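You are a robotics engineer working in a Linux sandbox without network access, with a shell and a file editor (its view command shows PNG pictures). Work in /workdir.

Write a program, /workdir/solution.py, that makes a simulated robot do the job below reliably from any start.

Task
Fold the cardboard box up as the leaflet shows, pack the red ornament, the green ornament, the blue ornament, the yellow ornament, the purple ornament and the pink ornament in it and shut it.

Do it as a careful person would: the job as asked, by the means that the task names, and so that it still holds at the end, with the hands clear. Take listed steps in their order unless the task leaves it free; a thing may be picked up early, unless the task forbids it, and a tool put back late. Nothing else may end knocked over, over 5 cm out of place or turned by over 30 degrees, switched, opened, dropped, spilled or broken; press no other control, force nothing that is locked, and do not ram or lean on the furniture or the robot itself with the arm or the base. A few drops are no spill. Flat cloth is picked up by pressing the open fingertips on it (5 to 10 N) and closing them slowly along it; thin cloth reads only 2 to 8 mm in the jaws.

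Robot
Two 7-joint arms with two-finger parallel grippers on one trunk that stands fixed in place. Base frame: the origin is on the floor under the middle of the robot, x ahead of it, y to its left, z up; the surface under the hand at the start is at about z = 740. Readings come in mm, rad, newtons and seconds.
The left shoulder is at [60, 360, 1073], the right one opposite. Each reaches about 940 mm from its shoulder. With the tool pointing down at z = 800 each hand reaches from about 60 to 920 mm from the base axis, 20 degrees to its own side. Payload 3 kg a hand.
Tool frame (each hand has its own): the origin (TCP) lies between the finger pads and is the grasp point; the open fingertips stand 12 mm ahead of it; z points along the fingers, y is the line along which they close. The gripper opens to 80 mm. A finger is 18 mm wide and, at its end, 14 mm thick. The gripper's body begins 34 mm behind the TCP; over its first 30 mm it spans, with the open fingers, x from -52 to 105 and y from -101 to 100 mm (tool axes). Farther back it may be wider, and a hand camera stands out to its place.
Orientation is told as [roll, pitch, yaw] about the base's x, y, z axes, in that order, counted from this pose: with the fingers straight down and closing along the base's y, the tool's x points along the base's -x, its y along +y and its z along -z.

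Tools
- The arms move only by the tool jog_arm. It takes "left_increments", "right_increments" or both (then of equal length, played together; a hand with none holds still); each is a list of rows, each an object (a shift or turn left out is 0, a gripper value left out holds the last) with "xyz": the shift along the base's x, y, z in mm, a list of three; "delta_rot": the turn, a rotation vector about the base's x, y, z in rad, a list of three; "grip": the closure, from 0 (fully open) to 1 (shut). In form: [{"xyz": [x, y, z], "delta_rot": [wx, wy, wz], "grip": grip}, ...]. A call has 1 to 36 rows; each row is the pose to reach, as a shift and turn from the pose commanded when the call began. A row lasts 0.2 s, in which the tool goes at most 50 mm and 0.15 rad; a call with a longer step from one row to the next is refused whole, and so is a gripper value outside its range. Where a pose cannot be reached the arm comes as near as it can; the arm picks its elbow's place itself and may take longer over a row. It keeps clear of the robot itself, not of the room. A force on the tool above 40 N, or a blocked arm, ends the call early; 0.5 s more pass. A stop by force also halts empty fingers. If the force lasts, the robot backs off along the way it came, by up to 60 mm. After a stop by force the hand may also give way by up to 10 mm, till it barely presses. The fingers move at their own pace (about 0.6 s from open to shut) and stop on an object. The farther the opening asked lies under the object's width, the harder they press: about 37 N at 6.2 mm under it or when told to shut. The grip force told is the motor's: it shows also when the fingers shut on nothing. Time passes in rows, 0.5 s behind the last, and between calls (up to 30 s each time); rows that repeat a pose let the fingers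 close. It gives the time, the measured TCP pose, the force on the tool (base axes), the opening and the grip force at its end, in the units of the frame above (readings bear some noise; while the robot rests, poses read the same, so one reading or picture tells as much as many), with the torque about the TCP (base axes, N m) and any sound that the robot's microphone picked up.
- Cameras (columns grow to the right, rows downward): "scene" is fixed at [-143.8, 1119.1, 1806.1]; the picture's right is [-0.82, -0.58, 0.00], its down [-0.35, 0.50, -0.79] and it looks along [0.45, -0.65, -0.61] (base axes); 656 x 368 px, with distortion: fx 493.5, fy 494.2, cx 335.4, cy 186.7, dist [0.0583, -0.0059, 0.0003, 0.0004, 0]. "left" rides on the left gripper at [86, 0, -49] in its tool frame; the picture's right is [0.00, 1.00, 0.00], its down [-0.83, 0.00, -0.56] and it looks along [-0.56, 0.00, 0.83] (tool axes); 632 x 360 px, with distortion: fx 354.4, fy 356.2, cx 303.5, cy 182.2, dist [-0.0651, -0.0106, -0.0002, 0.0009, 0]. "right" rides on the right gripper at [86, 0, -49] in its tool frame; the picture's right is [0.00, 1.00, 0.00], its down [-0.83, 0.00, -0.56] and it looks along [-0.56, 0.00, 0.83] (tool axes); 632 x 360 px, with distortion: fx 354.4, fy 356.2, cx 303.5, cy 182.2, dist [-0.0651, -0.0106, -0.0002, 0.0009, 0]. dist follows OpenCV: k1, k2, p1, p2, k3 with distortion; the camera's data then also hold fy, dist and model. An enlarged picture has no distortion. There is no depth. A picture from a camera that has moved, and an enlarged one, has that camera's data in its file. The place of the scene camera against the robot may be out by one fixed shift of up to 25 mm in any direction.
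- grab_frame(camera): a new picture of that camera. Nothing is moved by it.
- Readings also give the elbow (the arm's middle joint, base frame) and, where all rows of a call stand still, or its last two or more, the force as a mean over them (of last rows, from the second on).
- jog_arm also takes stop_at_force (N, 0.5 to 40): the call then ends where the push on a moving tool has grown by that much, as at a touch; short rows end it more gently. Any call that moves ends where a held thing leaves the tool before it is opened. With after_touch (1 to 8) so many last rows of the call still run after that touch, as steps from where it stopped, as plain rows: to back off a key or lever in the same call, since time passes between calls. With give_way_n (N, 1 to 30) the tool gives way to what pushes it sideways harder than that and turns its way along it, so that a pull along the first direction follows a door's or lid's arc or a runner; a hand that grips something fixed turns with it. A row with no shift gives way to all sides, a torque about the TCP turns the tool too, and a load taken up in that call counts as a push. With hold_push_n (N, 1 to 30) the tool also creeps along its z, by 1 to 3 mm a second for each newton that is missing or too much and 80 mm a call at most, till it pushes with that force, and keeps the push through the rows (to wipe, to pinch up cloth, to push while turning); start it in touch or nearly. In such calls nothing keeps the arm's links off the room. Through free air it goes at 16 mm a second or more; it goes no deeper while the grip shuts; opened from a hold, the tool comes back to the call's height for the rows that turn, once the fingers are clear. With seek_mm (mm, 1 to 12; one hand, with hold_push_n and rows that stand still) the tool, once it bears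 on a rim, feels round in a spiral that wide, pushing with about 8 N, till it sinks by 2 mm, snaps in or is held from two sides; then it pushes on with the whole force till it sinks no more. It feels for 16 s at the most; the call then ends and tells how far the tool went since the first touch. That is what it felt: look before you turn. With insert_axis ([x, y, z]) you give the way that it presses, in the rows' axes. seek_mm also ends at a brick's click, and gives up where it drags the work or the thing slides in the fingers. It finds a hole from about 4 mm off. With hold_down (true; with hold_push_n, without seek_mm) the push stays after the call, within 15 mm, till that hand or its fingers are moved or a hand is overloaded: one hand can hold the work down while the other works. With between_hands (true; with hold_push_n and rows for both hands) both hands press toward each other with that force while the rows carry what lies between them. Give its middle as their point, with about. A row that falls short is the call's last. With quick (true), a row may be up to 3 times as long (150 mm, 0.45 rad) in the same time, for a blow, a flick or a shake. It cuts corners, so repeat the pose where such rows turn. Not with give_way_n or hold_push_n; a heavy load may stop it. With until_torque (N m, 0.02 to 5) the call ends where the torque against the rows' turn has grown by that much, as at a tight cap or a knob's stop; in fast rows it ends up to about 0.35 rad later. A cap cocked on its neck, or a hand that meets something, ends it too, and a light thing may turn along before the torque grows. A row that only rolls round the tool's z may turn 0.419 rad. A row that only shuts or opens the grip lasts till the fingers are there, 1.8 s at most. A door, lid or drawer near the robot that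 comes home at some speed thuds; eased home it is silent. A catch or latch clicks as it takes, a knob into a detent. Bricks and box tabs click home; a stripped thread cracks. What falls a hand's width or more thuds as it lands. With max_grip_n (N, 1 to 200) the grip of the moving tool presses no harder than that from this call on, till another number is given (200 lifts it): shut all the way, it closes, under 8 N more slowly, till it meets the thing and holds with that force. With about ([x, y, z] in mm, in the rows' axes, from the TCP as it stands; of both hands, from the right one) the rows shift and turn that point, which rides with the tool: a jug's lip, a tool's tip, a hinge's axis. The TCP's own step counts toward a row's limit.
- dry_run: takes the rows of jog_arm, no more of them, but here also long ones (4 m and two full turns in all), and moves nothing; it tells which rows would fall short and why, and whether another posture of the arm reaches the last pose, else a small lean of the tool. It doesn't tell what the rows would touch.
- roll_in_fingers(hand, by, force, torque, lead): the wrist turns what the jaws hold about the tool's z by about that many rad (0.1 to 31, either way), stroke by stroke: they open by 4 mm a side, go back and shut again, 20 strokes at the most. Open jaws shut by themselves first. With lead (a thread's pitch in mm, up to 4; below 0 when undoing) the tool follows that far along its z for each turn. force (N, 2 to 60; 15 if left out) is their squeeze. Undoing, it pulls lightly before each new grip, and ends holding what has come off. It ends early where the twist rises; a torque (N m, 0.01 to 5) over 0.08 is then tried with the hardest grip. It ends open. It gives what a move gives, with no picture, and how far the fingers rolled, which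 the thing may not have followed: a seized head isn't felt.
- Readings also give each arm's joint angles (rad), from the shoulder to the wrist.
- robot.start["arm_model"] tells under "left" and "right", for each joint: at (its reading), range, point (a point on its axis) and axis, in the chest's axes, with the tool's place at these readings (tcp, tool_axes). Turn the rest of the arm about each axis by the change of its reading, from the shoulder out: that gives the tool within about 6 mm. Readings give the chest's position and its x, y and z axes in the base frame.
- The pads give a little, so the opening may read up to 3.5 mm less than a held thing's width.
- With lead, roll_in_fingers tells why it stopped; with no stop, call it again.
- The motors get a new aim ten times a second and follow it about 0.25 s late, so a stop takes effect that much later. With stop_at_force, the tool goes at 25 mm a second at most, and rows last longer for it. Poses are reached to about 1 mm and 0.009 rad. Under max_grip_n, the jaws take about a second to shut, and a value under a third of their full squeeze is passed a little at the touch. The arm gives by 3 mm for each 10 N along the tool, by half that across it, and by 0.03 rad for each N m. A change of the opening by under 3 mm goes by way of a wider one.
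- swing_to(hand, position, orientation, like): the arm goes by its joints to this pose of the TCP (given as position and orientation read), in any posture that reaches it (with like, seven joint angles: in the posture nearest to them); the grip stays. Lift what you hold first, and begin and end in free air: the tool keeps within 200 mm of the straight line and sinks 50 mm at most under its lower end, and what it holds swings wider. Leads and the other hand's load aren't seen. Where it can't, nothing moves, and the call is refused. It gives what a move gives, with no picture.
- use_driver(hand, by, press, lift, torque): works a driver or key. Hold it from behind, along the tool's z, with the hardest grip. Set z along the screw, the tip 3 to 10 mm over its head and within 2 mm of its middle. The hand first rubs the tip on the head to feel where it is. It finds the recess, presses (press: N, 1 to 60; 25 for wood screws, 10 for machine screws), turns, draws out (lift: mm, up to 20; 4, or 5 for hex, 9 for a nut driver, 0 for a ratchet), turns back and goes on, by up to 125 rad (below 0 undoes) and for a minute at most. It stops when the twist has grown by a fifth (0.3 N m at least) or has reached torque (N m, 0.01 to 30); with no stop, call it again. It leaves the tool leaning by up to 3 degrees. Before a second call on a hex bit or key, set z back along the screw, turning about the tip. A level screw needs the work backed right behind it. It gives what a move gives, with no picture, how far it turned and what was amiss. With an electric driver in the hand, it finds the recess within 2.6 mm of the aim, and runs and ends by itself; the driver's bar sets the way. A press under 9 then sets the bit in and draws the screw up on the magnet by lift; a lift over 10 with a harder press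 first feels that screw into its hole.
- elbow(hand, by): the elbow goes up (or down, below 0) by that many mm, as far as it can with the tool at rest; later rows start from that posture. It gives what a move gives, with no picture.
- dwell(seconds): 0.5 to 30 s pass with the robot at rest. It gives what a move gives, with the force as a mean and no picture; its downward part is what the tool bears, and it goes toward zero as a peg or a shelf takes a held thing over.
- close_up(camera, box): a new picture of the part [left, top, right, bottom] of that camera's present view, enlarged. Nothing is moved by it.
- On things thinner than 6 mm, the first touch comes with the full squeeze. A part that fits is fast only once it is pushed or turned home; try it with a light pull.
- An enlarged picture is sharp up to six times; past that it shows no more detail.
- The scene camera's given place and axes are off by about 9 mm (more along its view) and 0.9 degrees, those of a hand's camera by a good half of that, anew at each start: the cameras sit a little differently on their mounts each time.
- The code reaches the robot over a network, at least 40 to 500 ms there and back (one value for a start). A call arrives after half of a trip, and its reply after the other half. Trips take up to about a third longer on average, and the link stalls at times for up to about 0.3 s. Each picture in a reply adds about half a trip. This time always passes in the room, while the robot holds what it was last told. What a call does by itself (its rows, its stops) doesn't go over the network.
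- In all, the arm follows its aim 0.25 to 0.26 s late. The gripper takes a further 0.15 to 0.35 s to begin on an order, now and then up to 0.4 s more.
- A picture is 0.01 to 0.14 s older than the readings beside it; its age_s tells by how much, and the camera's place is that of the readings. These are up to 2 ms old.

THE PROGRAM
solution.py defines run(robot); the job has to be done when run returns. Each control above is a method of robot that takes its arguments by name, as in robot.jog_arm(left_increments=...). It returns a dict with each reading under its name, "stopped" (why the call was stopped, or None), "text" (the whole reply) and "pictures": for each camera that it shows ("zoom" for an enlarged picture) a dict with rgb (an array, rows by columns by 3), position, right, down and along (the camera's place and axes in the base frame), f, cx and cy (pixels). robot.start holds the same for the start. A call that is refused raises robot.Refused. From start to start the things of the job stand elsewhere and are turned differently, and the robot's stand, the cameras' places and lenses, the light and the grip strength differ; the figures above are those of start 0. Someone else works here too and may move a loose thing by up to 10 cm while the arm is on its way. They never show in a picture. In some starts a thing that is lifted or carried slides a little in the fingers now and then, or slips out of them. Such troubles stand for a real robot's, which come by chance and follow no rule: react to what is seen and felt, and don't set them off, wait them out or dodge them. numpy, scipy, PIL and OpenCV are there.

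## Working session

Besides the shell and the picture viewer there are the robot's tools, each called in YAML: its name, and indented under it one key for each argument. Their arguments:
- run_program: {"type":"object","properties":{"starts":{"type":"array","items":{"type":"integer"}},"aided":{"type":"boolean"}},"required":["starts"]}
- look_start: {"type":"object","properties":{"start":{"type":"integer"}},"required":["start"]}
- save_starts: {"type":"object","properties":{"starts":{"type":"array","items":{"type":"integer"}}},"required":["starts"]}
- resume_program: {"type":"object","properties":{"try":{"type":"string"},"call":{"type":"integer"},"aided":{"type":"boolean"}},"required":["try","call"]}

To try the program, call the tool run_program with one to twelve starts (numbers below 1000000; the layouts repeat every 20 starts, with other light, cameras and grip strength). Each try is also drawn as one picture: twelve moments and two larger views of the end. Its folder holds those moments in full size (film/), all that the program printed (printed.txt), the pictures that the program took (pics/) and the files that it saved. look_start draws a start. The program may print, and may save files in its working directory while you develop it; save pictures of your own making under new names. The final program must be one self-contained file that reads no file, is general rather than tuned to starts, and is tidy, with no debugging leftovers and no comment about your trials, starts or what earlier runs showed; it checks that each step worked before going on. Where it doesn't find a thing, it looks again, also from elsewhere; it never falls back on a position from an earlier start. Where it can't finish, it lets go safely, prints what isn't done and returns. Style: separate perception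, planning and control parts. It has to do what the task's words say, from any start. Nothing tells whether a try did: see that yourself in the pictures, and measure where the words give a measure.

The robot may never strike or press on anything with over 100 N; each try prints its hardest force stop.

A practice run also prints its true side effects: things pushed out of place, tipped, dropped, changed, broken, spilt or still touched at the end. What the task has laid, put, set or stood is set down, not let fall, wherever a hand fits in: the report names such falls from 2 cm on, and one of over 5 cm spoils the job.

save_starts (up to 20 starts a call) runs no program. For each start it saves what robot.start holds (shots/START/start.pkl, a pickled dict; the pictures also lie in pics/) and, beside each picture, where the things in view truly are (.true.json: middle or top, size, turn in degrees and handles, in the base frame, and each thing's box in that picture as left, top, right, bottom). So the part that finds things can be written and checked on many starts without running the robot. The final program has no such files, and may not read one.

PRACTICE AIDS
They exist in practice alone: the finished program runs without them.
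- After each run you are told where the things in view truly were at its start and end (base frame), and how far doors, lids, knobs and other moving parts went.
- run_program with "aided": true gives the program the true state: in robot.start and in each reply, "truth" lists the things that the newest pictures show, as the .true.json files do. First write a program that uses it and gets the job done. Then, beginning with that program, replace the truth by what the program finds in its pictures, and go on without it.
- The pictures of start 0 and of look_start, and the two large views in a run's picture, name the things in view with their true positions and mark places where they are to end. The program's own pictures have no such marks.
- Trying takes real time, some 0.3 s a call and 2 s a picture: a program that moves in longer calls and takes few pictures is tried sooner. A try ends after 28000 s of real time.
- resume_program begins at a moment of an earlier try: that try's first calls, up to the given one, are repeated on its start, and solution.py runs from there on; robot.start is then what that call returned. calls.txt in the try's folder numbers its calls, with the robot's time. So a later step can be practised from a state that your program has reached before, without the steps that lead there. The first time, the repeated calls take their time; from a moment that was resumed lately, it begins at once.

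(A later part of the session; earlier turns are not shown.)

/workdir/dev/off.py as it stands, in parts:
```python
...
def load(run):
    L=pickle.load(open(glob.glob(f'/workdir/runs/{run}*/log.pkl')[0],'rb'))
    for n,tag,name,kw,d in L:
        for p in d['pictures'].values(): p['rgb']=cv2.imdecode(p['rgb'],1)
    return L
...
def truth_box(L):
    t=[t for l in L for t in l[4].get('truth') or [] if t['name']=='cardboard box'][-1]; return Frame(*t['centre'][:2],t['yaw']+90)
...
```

```bash
cd /workdir && cat dev/s2.py dev/kin.py dev/geo.py; for i in 14 15 16 17 18 19 20; do echo "## e$i"; cat dev/e$i.py; done; cat dev/d1.py dev/d2.py; nproc
```

```text
def pinch_front(b,B,h,v=58):
    s=SG[h]; R=yawR(B,OUT[h])
    b.play({h:[(B.P(-66,s*v,110),R,.5),(B.P(-66,s*v,50),)]}); b.go(h,B.P(-66,s*v,27),step=12,hold=1); b.go(h,g=1,hold=1)
def unpinch_front(b,B,h,v=58):
    s=SG[h]; b.go(h,g=.5,hold=1); b.go(h,B.P(-66,s*v,100))
def back_up(b,B):
    def Q(th): return rot('y',-th)
    def pt(th,p): return B.P(*(V(-70,0,0)+Q(th)@(V(*p)-V(-70,0,0))))
    def holder(th): return (pt(th,(-66,58,27)),B.R@Q(th)@rot('z',-90)@R0,1)
    def lifter(th,a,lid,t=25,dv=0,dw=0):
        p=V(69,1.4)+39*V(cos(a),sin(a))+90*V(cos(a+lid),sin(a+lid))+1.4*V(sin(a+lid),-cos(a+lid))
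        R=B.R@rot('x',t)@rot('z',90)@R0
        return (pt(th,(p[0],-113+dv,p[1]))+V(0,0,dw)-R@V(-9,14,-12),R,1)
    b.play({'left':[holder(0),holder(16)],'right':[lifter(16,0,0,dv=-35,dw=30),lifter(16,0,0,dv=-35,dw=-14)]},hold=1); rep2(b,B,'tipped')
    b.play({'right':[lifter(16,0,0,dw=-14),lifter(16,0,0)]},step=12,hold=1); rep2(b,B,'under')
    b.play({'left':[holder(th) for th in np.linspace(14,0,6)],'right':[lifter(th,a,min(a*.6,9)) for th,a in zip(np.linspace(14,0,6),np.linspace(5,35,6))]},hold=1); rep2(b,B,'35')
    b.play({'right':[lifter(0,a,9,t=np.interp(a,[35,60],[25,35])) for a in np.linspace(42,70,5)]},hold=1); rep2(b,B,'70')
    b.play({'right':[lifter(0,a,9,t=35) for a in (77,84,90)]+[lifter(0,91,14,t=35)]},hold=20); rep2(b,B,'hold')
    b.play({'right':[lifter(0,a,l,t=35) for a,l in ((80,8),(70,5),(60,2),(50,0),(42,0))]+[lifter(0,42,0,t=25,dv=-40)]},hold=1); rep2(b,B,'rel')
def lidpt(bw,l,s,n=0):
    a=bw+l; return V(69,1.4)+39*V(cos(bw),sin(bw))+s*V(cos(a),sin(a))+n*V(-sin(a),cos(a))
def wing(b,B,h,top=100,tau=35):
    sg=SG[h]
    def at(bw,l,th,g,r=22,n0=0,pitch=None):
        a=bw+l if pitch is None else pitch; d=V(cos(a),0,sin(a)); n=V(-sin(a),0,cos(a)); e=V(0,sg,0)*cos(th)+n*sin(th)
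        p=lidpt(bw,l,98,n0); z=-d*cos(tau)-e*sin(tau); x=e*cos(tau)-d*sin(tau)
        return (B.P(*(V(p[0],sg*82,p[1])+r*e)),B.R@np.stack([x,np.cross(z,x),z],1),g)
    b.play({h:[at(45,4,0,0,75,15,65),at(45,4,0,0,22,15,65),at(65,5,0,0,22,30)]},hold=1); rep2(b,B,'astride')
    b.play({h:[at(65,5,0,.4,22,20),at(65,5,0,.75,22,6),at(65,5,0,1)]},hold=3); rep2(b,B,'grip'); print(b.last[h+'_opening'])
    b.play({h:[at(65,5,t,1) for t in np.linspace(7,top,14)]},hold=3); rep2(b,B,'top')
    b.play({h:[at(bw,5,t,1) for bw,t in zip(np.linspace(62,46,6),np.linspace(top-8,top*.52,6))]+[at(46,5,top*.52,.75)]*3+[at(46,5,top*.52,.75,70)]}); rep2(b,B,'free')
def flap(b,B,h,top=105,v=45):
    def at(bw,f,g,r=19,off=0,dv=0):
        a=bw+5; d=V(cos(a+f),sin(a+f)); p=lidpt(bw,5,128)+r*d+off*V(-d[1],d[0])
        return (B.P(p[0],SG[h]*(v+dv),p[1]),B.R@rot('y',90-a-f)@rot('z',OUT[h])@R0,g)
    b.play({h:[at(45,15,0,75,15,30),at(45,15,0,19,15),at(55,7,0,19,25),at(62,0,0,19,30)]},hold=1); rep2(b,B,'astride')
    b.play({h:[at(62,0,.4,19,20),at(62,0,.75,19,6),at(62,0,1)]},hold=3); rep2(b,B,'grip'); print(b.last[h+'_opening'])
    b.play({h:[at(np.interp(f,[0,40,top],[62,60,40]),f,1) for f in np.linspace(7,top,15)]},hold=3); rep2(b,B,'top')
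    b.play({h:[at(44,f,1) for f in np.linspace(top-8,top*.52,6)]+[at(44,top*.52,.75)]*3+[at(44,top*.52,.75,70)]}); rep2(b,B,'free')
SLOTS=[(26,0,0),(-25,0,0),(25,49,45),(25,-49,-45),(-25,49,45),(-25,-49,-45)]
def pack(b,B):
    orn=sorted([t for k,t in b.truth.items() if k.endswith('ornament')],key=lambda t:(-t['centre'][1],t['centre'][0]))
    h='right'
    for t,(u,v,yaw) in zip(orn,SLOTS):
        c=V(*t['centre']); R=rot('z',yaw)@R0; top=V(c[0],c[1],850); p=V(c[0],c[1],746+3+12)
        b.play({h:[(top,R,.25),(p+V(0,0,25),),(p+V(0,0,6),),(p,)]},hold=1); b.go(h,g=1,hold=1,max_grip_n=15); o=b.last['right_opening']
        Rb=B.R@R; b.play({h:[(top,),(B.P(u,v,95),Rb),(B.P(u,v,50),),(B.P(u,v,38),)]},hold=3); F0=b.force(h)
        r=b.go(h,B.P(u,v,15),step=5,stop_at_force=3); z=B.loc(b.pose(h)[0])[2]
        b.go(h,b.cmd[h][0],g=1-47/80,hold=1); b.play({h:[(B.P(u,v,45),),(B.P(u,v,100),)]})
        print(t['name'],o,F0,z)
def Apose(B,bw,l,phi,lean,vi=35,back=0,up=0,f=60,r=9):
    a=bw+l; R=B.R@rot('y',-phi)@rot('x',-lean)@rot('z',-180)@R0; C=lidpt(bw,l,128)
    d=min(a+f,180+phi); p=C+r*V(cos(d),sin(d))+1.4*V(sin(d),-cos(d))
    return tp(B,R,(-9,40,12),p[0]+back,vi,p[1]+up,0)
def Bpose(B,bw,l,phi,v,s=97,n=19,lean=20):
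    p=lidpt(bw,l,s,n); R=B.R@rot('y',-phi)@rot('x',lean)@rot('z',90)@R0
    return tp(B,R,(-9,0,12),p[0],-v,p[1],1)
def stop_front(B,du=0,w=25): return tp(B,B.R@rot('y',-20)@R0,(-9,0,12),-70.4-du,0,w,0)
PUSH=((19,0,5),(24,0,11),(29,0,17),(34,0,22),(38,0,25))
def Ac(B,l,vo,up=0):
    lean=np.interp(l,[38,74],[25,21]); return Apose(B,90,l,np.interp(l,[38,74],[0,12]),lean,vo-80*cos(lean),up=up,r=np.interp(l,[38,74],[9,2]))
def Bc(B,l,v): return Bpose(B,90,l,np.interp(l,[38,74],[-20,12]),v)
def carry(b,B,bw0=41):
    b.play({'right':[stop_front(B,15,w) for w in (110,55,30)]+[stop_front(B,1)],'left':[Apose(B,bw0,0,0,0,back=15,up=u) for u in (70,30,10,0)]},hold=1)
    b.play({'left':[Apose(B,bw,l,0,0) for bw,l in zip(np.linspace(bw0,82,7),np.linspace(0,6,7))]+[Apose(B,88,8,0,0),Apose(B,90,13,0,0)]},hold=1); rep2(b,B,'103')
    b.play({'left':[Apose(B,90,*k) for k in PUSH]},hold=1); rep2(b,B,'128')
    b.play({'right':[stop_front(B,15),stop_front(B,40,60),(B.P(-110,-110,110),yawR(B,45),1),(B.P(-50,-150,120),yawR(B,90),1),Bc(B,38,112)]},hold=1); rep2(b,B,'beside')
    b.play({'left':[Ac(B,38,v) for v in (104,98,92,87,83,80)],'right':[Bc(B,38,v) for v in (104,98,92,87,83,80)]},hold=2); rep2(b,B,'squeeze'); need(A(b,'left lid wing')>80,'lw')
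    for L in ((42,46,50),(55,60),(65,70,74)):
        b.play({'left':[Ac(B,l,80) for l in L],'right':[Bc(B,l,80) for l in L]},hold=1); rep2(b,B,90+L[-1])
    b.play({'left':[Ac(B,74,v) for v in (84,90)],'right':[Bc(B,74,v) for v in (84,90)]},hold=1); rep2(b,B,'open')
    b.play({'left':[Ac(B,74,90,u) for u in (5,10,20,50)],'right':[Bc(B,74,v) for v in (95,100,110,120)]},step=10,hold=1); rep2(b,B,'free')
def stop_back(B,du=0,w=35): return tp(B,B.R@rot('y',12)@rot('z',-180)@R0,(-9,0,12),70.4+du,0,w,0)
def pusher(B,l,f,r=16,du=0,up=0):
    d=90+l+f; p=lidpt(90,l,128)+r*V(cos(d),sin(d))+1.4*V(sin(d),-cos(d))
    return tp(B,B.R@rot('y',-12)@R0,(-9,0,12),p[0]+du,0,p[1]+up,0)
def presser(B,l,up=0):
    p=lidpt(90,l,116,-1.4); return tp(B,B.R@rot('y',-12)@R0,(9,0,12),p[0],0,p[1]+up,0)
def tuck(b,B,l0=73):
    b.play({'left':[(B.P(100,60,150),stop_back(B)[1],0),stop_back(B,6,90),stop_back(B,6),stop_back(B)],'right':[(B.P(-120,-60,150),pusher(B,l0,54)[1],0),pusher(B,l0,54,du=-30,up=40),pusher(B,l0,54,du=-30),pusher(B,l0,54,du=-20)]},hold=1)
    b.play({'right':[pusher(B,l0,54,du=d) for d in (-15,-10,-5,0)]+[pusher(B,l0,f) for f in (65,75,85)]},hold=1); rep2(b,B,'85')
    b.play({'right':[pusher(B,l0,95,du=4),pusher(B,l0,105,du=6.5)]},hold=2); rep2(b,B,'105')
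    b.play({'right':[pusher(B,l,103,du=6.5) for l in (75,77,79.5)]},hold=1); rep2(b,B,'down')
    b.play({'right':[pusher(B,79.5,103,du=-2),pusher(B,79.5,103,du=-12),pusher(B,79.5,103,du=-14,up=30)]},hold=1); rep2(b,B,'off')
    b.play({'left':[stop_back(B,10),stop_back(B,15,90),(B.P(100,200,180),yawR(B,-120),0)]})
    b.play({'right':[presser(B,79,15)]+[presser(B,l) for l in (79,82,85,88,90,91)]},hold=10); rep2(b,B,'shut')
    b.play({'right':[presser(B,90,10),presser(B,90,60)]},hold=1); rep2(b,B,'clear')
"""offline arm kinematics (dev only)"""
import numpy as np, pickle, math
from scipy.spatial.transform import Rotation as Rot
AM=pickle.load(open('/workdir/shots/0/start.pkl','rb'))['arm_model']
def rodr(a,t):
    K=np.array([[0,-a[2],a[1]],[a[2],0,-a[0]],[-a[1],a[0],0]]); return np.eye(3)+math.sin(t)*K+(1-math.cos(t))*K@K
class Arm:
    def __init__(s,h):
        m=AM[h]; s.q0=np.array(m['at']); s.ax=[np.array(a)/np.linalg.norm(a) for a in m['axis']]; s.pt=np.array(m['point'])+[0,0,1073]
        s.tcp=np.array(m['tcp'])+[0,0,1073]; s.R=np.array(m['tool_axes']).T; s.lo,s.hi=np.array(m['range']).T
    def fk(s,q):
        R=np.eye(3); t=np.zeros(3); A=[]; P=[]
        for a,p,d in zip(s.ax,s.pt,q-s.q0):
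            A.append(R@a); P.append(R@p+t); Q=rodr(a,d); t=t+R@(p-Q@p); R=R@Q
        p=R@s.tcp+t; A=np.array(A); P=np.array(P)
        return p,R@s.R,np.vstack([np.cross(A,p-P).T/1000,A.T]),P
    def step(s,q,p,R,k=0.,qn=None,w=None,it=12):
        q=q.copy(); w=np.ones(7) if w is None else w
        for i in range(it):
            p1,R1,J,P=s.fk(q); e=np.r_[(p-p1)/1000,Rot.from_matrix(R@R1.T).as_rotvec()]
            if i and np.abs(e).max()<1e-4: break
            free=w.copy()
            for _ in range(3):
                Jw=J*free; Ji=Jw.T@np.linalg.inv(Jw@J.T+1e-5*np.eye(6)); dq=Ji@e
                if k and i==0: dq+=(np.eye(7)-Ji@J)@(k*(qn-q)*(free>0))
                bad=((q+dq<s.lo)|(q+dq>s.hi))&(free>0)
                if not bad.any(): break
                free[bad]=0
            q=np.clip(q+dq*min(1,.3/max(1e-9,np.abs(dq).max())),s.lo,s.hi)
        return q,np.abs(e).max()
ARM={h:Arm(h) for h in ('left','right')}
"""offline clearance checker (dev only)"""
import sys, os
exec(open('/workdir/dev/lib.py').read())
def hand_boxes(o):
    bx={}
    for n,s in (('f+',1),('f-',-1)):
        for k,(z0,z1,t) in enumerate(((-6,12,14),(-10,-6,16.5),(-14,-10,19),(-18,-14,21.3),(-22,-18,23.7),(-34,-22,26.5))):
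            y=sorted((s*o/2,s*(o/2+t))); bx[n+str(k)]=((-9,y[0],z0),(9,y[1],z1))
    bx['body0']=((-20,-101,-45),(20,101,-34)); bx['body1']=((-31,-101,-110),(31,101,-45))
    bx['block']=((-52,-20,-88),(0,20,-45)); bx['cam']=((0,-25,-85),(105,25,-34)); bx['wrist']=((-50,-50,-260),(50,50,-110))
    return {k:(V(*a),V(*b)) for k,(a,b) in bx.items()}
def sdf(P,lo,hi):
    q=np.abs(P-(lo+hi)/2)-(hi-lo)/2
def surf(lo,hi,st=7):
    g=[np.linspace(a,b,max(2,int((b-a)/st)+2)) for a,b in zip(lo,hi)]
    P=np.stack(np.meshgrid(*g,indexing='ij'),-1).reshape(-1,3)
    return P[np.abs(sdf(P,lo,hi))<1e-6]
def hand_pts(w):
    p,R,g=w; return {k:p+surf(*b)@R.T for k,b in hand_boxes(80*(1-g)).items()}
def clear(w,parts,skip=()):
    """min distance of hand pose w=(p,R,g) to dict of point sets -> sorted list"""
    p,R,g=w; out={}
    for n,P in parts.items():
        Q=(P-p)@R
        for k,b in hand_boxes(80*(1-g)).items():
            kk=k[:2] if k[0]=='f' else k.rstrip('01')
            if (kk,n) in skip: continue
            out[kk,n]=min(out.get((kk,n),1e9),sdf(Q,*b).min())
    return sorted((round(float(d),1),)+k for k,d in out.items())
def hh(w1,w2):
    c=clear(w1,hand_pts(w2)); return c[0]
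def plate(o,a,b,la,lb,keep=None,st=2.):
    A,Bb=np.meshgrid(np.linspace(*la,int(abs(la[1]-la[0])/st)+2),np.linspace(*lb,int(abs(lb[1]-lb[0])/st)+2))
    A,Bb=A.ravel(),Bb.ravel()
    if keep is not None: m=keep(A,Bb); A,Bb=A[m],Bb[m]
    P=V(*o)+A[:,None]*a+Bb[:,None]*b; n=np.cross(a,b)*1.4
    return np.concatenate([P+n,P-n])
def box_parts(bw=90,l=0,wl=51,wr=51,f=54):
    U,Y,W=np.eye(3); d=lambda a:V(cos(a),0,sin(a)); a=bw+l; H=V(69,0,1.4)+39*d(bw); n=d(a+90)
    ps={'front':np.concatenate([plate((u,0,0),Y,W,(-87,87),(0,41.8)) for u in (-69,-63)]),
        'sideL':plate((0,86.5,0),U,W,(-66,66),(0,39.9)),'sideR':plate((0,-86.5,0),U,W,(-66,66),(0,39.9)),
        'ears':np.concatenate([plate((66,s*86.5,0),-s*Y,W,(0,47),(4,37.9)) for s in (1,-1)]),
        'back':plate((69,0,1.4),d(bw),Y,(0,39),(-86.5,86.5)),'lid':plate(H,d(a),Y,(0,128),(-82,82)),
        'flap':plate(H+128*d(a),d(a+f),Y,(0,31),(-78,78))}
    for k,s,t in (('wingL',1,wl),('wingR',-1,wr)):
        ps[k]=plate(H+s*82*Y,d(a),s*Y*cos(t)+n*sin(t),(6,120),(0,31),lambda S,D:(D<np.interp(S,[6,9,16,26,39],[0,9,17,24,31.1]))&(S<120-D*.35))
    return ps
class B0:
    o=V(0,0,0); R=np.eye(3)
    def P(s,u,v,w): return V(u,v,w)
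    def loc(s,p): return p
B=B0()
## e14
def main(robot):
    b=Bot(robot); b.pic('scene'); B=Box(b); resume(b); B.o=V(513,139,740); B.R=rot('z',0.7)
    def both(pts,**kw):
        return b.play({h:[tp(B,B.R@rot('x',SG[h]*t)@rot('z',OUT[h])@R0,(-9,0,12),0,SG[h]*v,w,.4) for v,w,t in pts] for h in HANDS},**kw)
    def at(a):
        if a<90: return (86.5+38.5*cos(a)+1.4*sin(a),max(1,1.4+38.5*sin(a)-11),0)
        return (86.5+28*cos(a)+1.4*sin(a),1.4+28*sin(a)-1.4*cos(a),0)
    both([at(a) for a in np.linspace(30,150,16)],hold=1); rep2(b,B,150)
    for a in (157,164,170): both([at(a)],hold=1); rep2(b,B,a)
    both([at(170)],hold=16); rep2(b,B,'held')
    both([at(a) for a in np.linspace(150,65,7)]+[(106,70,0)]); rep2(b,B,'back')
## e15
def main(robot):
    b=Bot(robot); b.pic('scene'); B=Box(b); resume(b)
    b.play({'left':[(B.P(0,115,100),None,0),(B.P(88,58,90),None,0)],'right':[(B.P(0,-125,100),None,1),(B.P(-90,-135,100),None,1)]}); b.pic('left'); b.pic('right')
    hold(b,B,'left',88,58,yawR(B,-90),0,N=22); ear(b,B,'right',-1,top=160); need(A(b,'right front ear')>82,'rfe'); erect(b,B,'right')
    unhold(b,'left'); b.play({'left':[(B.P(0,125,90),None,1),(B.P(-90,135,90),None,1)],'right':[(B.P(0,-110,90),None,0),(B.P(88,-58,90),None,0)]})
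    reB(b,B); hold(b,B,'right',88,-58,yawR(B,90),0,N=25); ear(b,B,'left',-1,top=160); need(A(b,'left front ear')>82,'lfe'); erect(b,B,'left')
    b.go('left',B.P(-190,40,110)); reB(b,B); b.pic('scene'); b.pic('left'); rep2(b,B)
    front_up(b,B)
    reB(b,B); roll(b,B)
## e16
def main(robot):
    b=Bot(robot); b.pic('scene'); b.pic('right'); B=Box(b); resume(b); b.grip['left']=1
    wing(b,B,'right'); b.go('right',B.P(40,-130,200),yawR(B,90),.5); b.pic('right'); print(ang(b)); need(A(b,'right lid wing')>35,'rw')
    unpinch_front(b,B,'left'); b.play({'left':[(B.P(0,130,170),None,0)],'right':[(B.P(-66,-70,130),None,.5)]}); b.pic('left'); reB(b,B); pinch_front(b,B,'right')
    wing(b,B,'left'); b.pic('scene'); b.pic('left'); print(ang(b))
    flap(b,B,'left')
    b.go('left',B.P(40,200,220),yawR(B,-90)); ims=[]; peek(b,B,ims); sheet(ims,'s.png'); print(ang(b))
## e17
def main(robot):
    b=Bot(robot); b.pic('scene'); B=Box(b); resume(b); b.grip['right']=1
    unpinch_front(b,B,'right')
    b.play({'left':[(B.P(0,250,260),None,1)],'right':[(V(560,-90,1000),R0,0)]}); b.pic('right'); b.pic('scene'); reB(b,B)
    print([k for k in b.truth if k.endswith('ornament')])
    pack(b,B); b.go('right',B.P(20,0,230),B.R@R0); sheet([b.pic('right')['rgb']],'s.png')
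    for k,t in b.truth.items():
        if k.endswith('ornament'): print(B.loc(V(*t['centre'])),end='')
    rep2(b,B)
## e18
def main(robot):
    b=Bot(robot); b.pic('scene'); b.pic('right'); B=Box(b); resume(b); ims=[]
    b.go('right',B.P(-90,0,180),yawR(B,0),0)
    carry(b,B); peek(b,B,ims)
    b.play({h:[(B.P(-40,SG[h]*190,200),yawR(B,OUT[h]),1)] for h in HANDS}); rep2(b,B); b.note(robot.dwell(seconds=6)); peek(b,B,ims); sheet(ims,'s.png'); rep2(b,B)
## e19
def main(robot):
    b=Bot(robot); b.pic('scene'); b.pic('right'); B=Box(b); resume(b); ims=[]; bw0=41
    b.go('right',B.P(-90,0,180),yawR(B,0),0)
    b.play({'right':[stop_front(B,15,w) for w in (110,55,30)]+[stop_front(B,1)],'left':[Apose(B,bw0,0,0,0,back=15,up=u) for u in (70,30,10,0)]},hold=4); rep2(b,B,'0')
    b.play({'left':[Apose(B,bw,l,0,0) for bw,l in zip(np.linspace(bw0,82,7),np.linspace(0,7,7))]},hold=4); rep2(b,B,'89')
    b.play({'left':[Apose(B,88,8,0,0,s=118),Apose(B,90,13,0,0)]},hold=4); rep2(b,B,'103')
    for k in PUSH: b.play({'left':[Apose(B,90,*k)]},hold=4); rep2(b,B,k[0]); peek(b,B,ims,70) if k[0] in (24,38) else 0
    b.play({'left':[Apose(B,90,38,-27,20,s=s) for s in (110,104)]},hold=4); rep2(b,B,'slide')
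    sheet(ims,'s.png',2)
## e20
def main(robot):
    b=Bot(robot); b.pic('left'); b.pic('right'); B=Box(b); resume(b); ims=[]; B.o=B.P(4,0,0)
    tuck(b,B)
    b.play({h:[(B.P(-40,SG[h]*190,200),yawR(B,OUT[h]),1)] for h in HANDS}); rep2(b,B); b.note(robot.dwell(seconds=10)); peek(b,B,ims,60); ims.append(b.pic('right')['rgb']); sheet(ims,'s.png'); rep2(b,B)
def main(robot):
    A=Arms(robot); robot.tag='overview'; A.picture('scene')
    A.move({'left':Frame(215,140,0).path([survey_pose((0,0,460),310)])},rest=1); A.picture('left'); B=robot.box(); B=Frame(B.origin[0],B.origin[1],0)
    for tag,P in (('survey',survey_pose((-110,165,400),50)),('watch',watch_pose()),('watch2',watch_pose(60,90,290))):
        robot.tag=tag
        A.move({h:B.path(mirrored(h,[P])) for h in HANDS},rest=1)
        for h in HANDS: A.picture(h); print(tag,h,A.pose(h).position-A.aim[h].position,np.degrees(rotation_between(A.aim[h],A.pose(h))))
    print(robot.truth['cardboard box'])
def main(robot):
    A=Arms(robot); P=Pose(vec(500,275,975),upright(),OPEN); Q=mirrored('right',[Pose(vec(500,100,975),upright(),OPEN)])[0]
    A.move({'left':[P],'right':[Q]})
    A.swing('left',P,(0,0,0,2.3,0,.8,-1.5)); print('swing',A.pose('left').position-P.position,A.reading['left_joint angles'])
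    def rel(d): 
        r=robot.jog_arm(left_increments=[{'xyz':(vec(*d)*k/3).tolist()} for k in (1,2,3)]); return vec(*r['left_position'])-P.position
    for k in range(8):
        a=rel((12,12,12)); robot.jog_arm(right_increments=[{'xyz':[0,0,5*(-1)**k]}]); b=rel((-12,-12,-12)); print(a-12,b)
    A.reading=robot.log[-1][4]; A.aim['left']=A.pose('left')
    A.swing('left',P,(0,0,0,2.3,0,.8,-1.5)); print('swing',A.pose('left').position-P.position)
    for k in range(3):
        a=rel((12,12,12)); b=rel((-12,-12,-12)); print(a-12,b)
2
```

```bash
cd /workdir && python3 - <<'E'
import pickle,glob
exec(open('dev/off.py').read())
L=load('061_start3')
names=set()
for l in L:
    for t in l[4].get('truth') or []: names.add(t['name'])
print(sorted(names))
print([t for t in L[-1][4]['truth'] if 'ornament' in t['name'] or t['name'].endswith('left side')][:3])
for k in range(10):
    L=load('061_start%d'%k); B=truth_box(L); print(k,B.origin,round(B.angle,1), L[0][4]['left_position'],L[0][4]['right_position'])
E
cat runs/059*/calls.txt | tail -5; ls runs | tail -3
```

```text
['blue ornament', 'blue t-shirt', 'cardboard box', 'cardboard box back wall', 'cardboard box inside', 'cardboard box left back ear', 'cardboard box left front ear', 'cardboard box left lid wing', 'cardboard box left side', 'cardboard box lid', 'cardboard box right back ear', 'cardboard box right front ear', 'cardboard box right lid wing', 'cardboard box right side', 'cream tray', 'drying board', 'folded red t-shirt', 'green ornament', 'green t-shirt', 'grey tray', 'pink ornament', 'purple ornament', 'red ornament', 'yellow ornament']
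[{'name': 'red ornament', 'centre': [423.0, -48.0, 754.0], 'size': [42.0, 42.0, 16.0], 'yaw': -90.0, 'tilt': 0, 'foot_top_z': [746.0, 762.0]}, {'name': 'green ornament', 'centre': [423.0, -124.0, 754.0], 'size': [42.0, 42.0, 16.0], 'yaw': -73.0, 'tilt': 0, 'foot_top_z': [746.0, 762.0]}, {'name': 'blue ornament', 'centre': [499.0, -48.0, 754.0], 'size': [42.0, 42.0, 16.0], 'yaw': -56.0, 'tilt': 0, 'foot_top_z': [746.0, 762.0]}]
0 [513. 139. 740.] 1.0 [508.0, 223.1, 978.4] [571.8, -305.1, 1010.8]
1 [458. 119. 740.] -12.0 [633.3, 271.5, 1065.6] [621.7, -258.7, 977.6]
2 [386. 134. 740.] 18.0 [544.1, 150.6, 1038.8] [597.7, -344.6, 979.1]
3 [524. 150. 740.] -6.0 [563.9, 221.1, 1075.6] [545.7, -206.2, 1025.0]
4 [391. 154. 740.] 8.0 [539.8, 232.7, 1046.2] [471.1, -233.5, 1061.5]
5 [609. 150. 740.] 13.0 [569.2, 295.9, 1064.8] [615.5, -256.2, 1026.8]
6 [388. 148. 740.] -13.0 [559.1, 151.2, 1065.1] [561.8, -258.5, 1073.8]
7 [459. 135. 740.] 10.0 [554.2, 293.7, 1003.4] [580.1, -315.0, 1007.6]
8 [412. 119. 740.] -5.0 [554.3, 233.3, 990.4] [499.7, -232.4, 1081.3]
9 [432. 150. 740.] 12.0 [539.8, 180.2, 1016.2] [528.3, -218.1, 1006.1]
209 377.8 s jog_arm
210 388.4 s dwell
211 388.5 s grab_frame
212 388.6 s close_up
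213 388.8 s grab_frame
061_start8
061_start9
062_start9
```

```bash
cd /workdir && python3 - <<'E'
import pickle,glob,json
names=set()
for f in glob.glob('shots/*/pics/*.true.json')+glob.glob('shots/*/*.true.json'):
    d=json.load(open(f))
    d=d if isinstance(d,list) else d.get('things',d)
    for t in d: names.add(t['name'])
print(sorted(names))
E
grep -h "cardboard box" -r runs/059*/ --include=*.txt | head -5; ls runs/059*
```

```text
['blue ornament', 'blue t-shirt', 'cardboard box', 'cardboard box back wall', 'cardboard box front wall', 'cardboard box inside', 'cardboard box left back ear', 'cardboard box left front ear', 'cardboard box left lid wing', 'cardboard box left side', 'cardboard box lid', 'cardboard box lid flap', 'cardboard box right back ear', 'cardboard box right lid wing', 'cardboard box wall top', 'cream tray', 'drying board', 'folded red t-shirt', 'green ornament', 'green t-shirt', 'grey tray', 'pink ornament', 'purple ornament', 'red ornament', 'yellow ornament']
calls.txt
film
film.png
log.pkl
pics
printed.txt
s.png
solution.py
```

```bash
cd /workdir && python3 - <<'E'
import pickle,glob,json
exec(open('dev/off.py').read())
names=set()
for k in range(10):
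    for l in load('061_start%d'%k):
        for t in l[4].get('truth') or []:
            if 'now' in t: names.add(t['name']); ex=t
print(sorted(names)); print(ex)
E
grep -n "inner\|tab" dev/e*.py dev/st.py | head
```

```text
['cardboard box back wall', 'cardboard box front wall', 'cardboard box inner wall', 'cardboard box left back ear', 'cardboard box left front ear', 'cardboard box left lid wing', 'cardboard box left side', 'cardboard box lid', 'cardboard box lid flap', 'cardboard box right back ear', 'cardboard box right front ear', 'cardboard box right lid wing', 'cardboard box right side', 'cardboard box wall top']
{'name': 'cardboard box right lid wing', 'centre': [622.0, 91.0, 741.0], 'handles': [[632.0, 84.0, 741.0]], 'moves': 'turns', 'axis': [-0.98, -0.2, 0.0], 'pivot': [617.0, 104.0, 741.0], 'now': 0.0, 'shut_open': [90.0, 0.0]}
dev/e8.py:9:    def W(u,w,t,inner=False,g=None):
dev/e8.py:10:        return tp(B,B.R@rot('y',-t)@rot('z',-90)@R0,(0,o/2+(0 if inner else 14),12),u,v,w,g)
dev/e8.py:23:    def top(a,r,t,inner=False,g=None):
dev/e8.py:25:        return W(hu+r*sin(a)-1.4*cos(a),hw+r*cos(a)+1.4*sin(a),t,inner,g)
```

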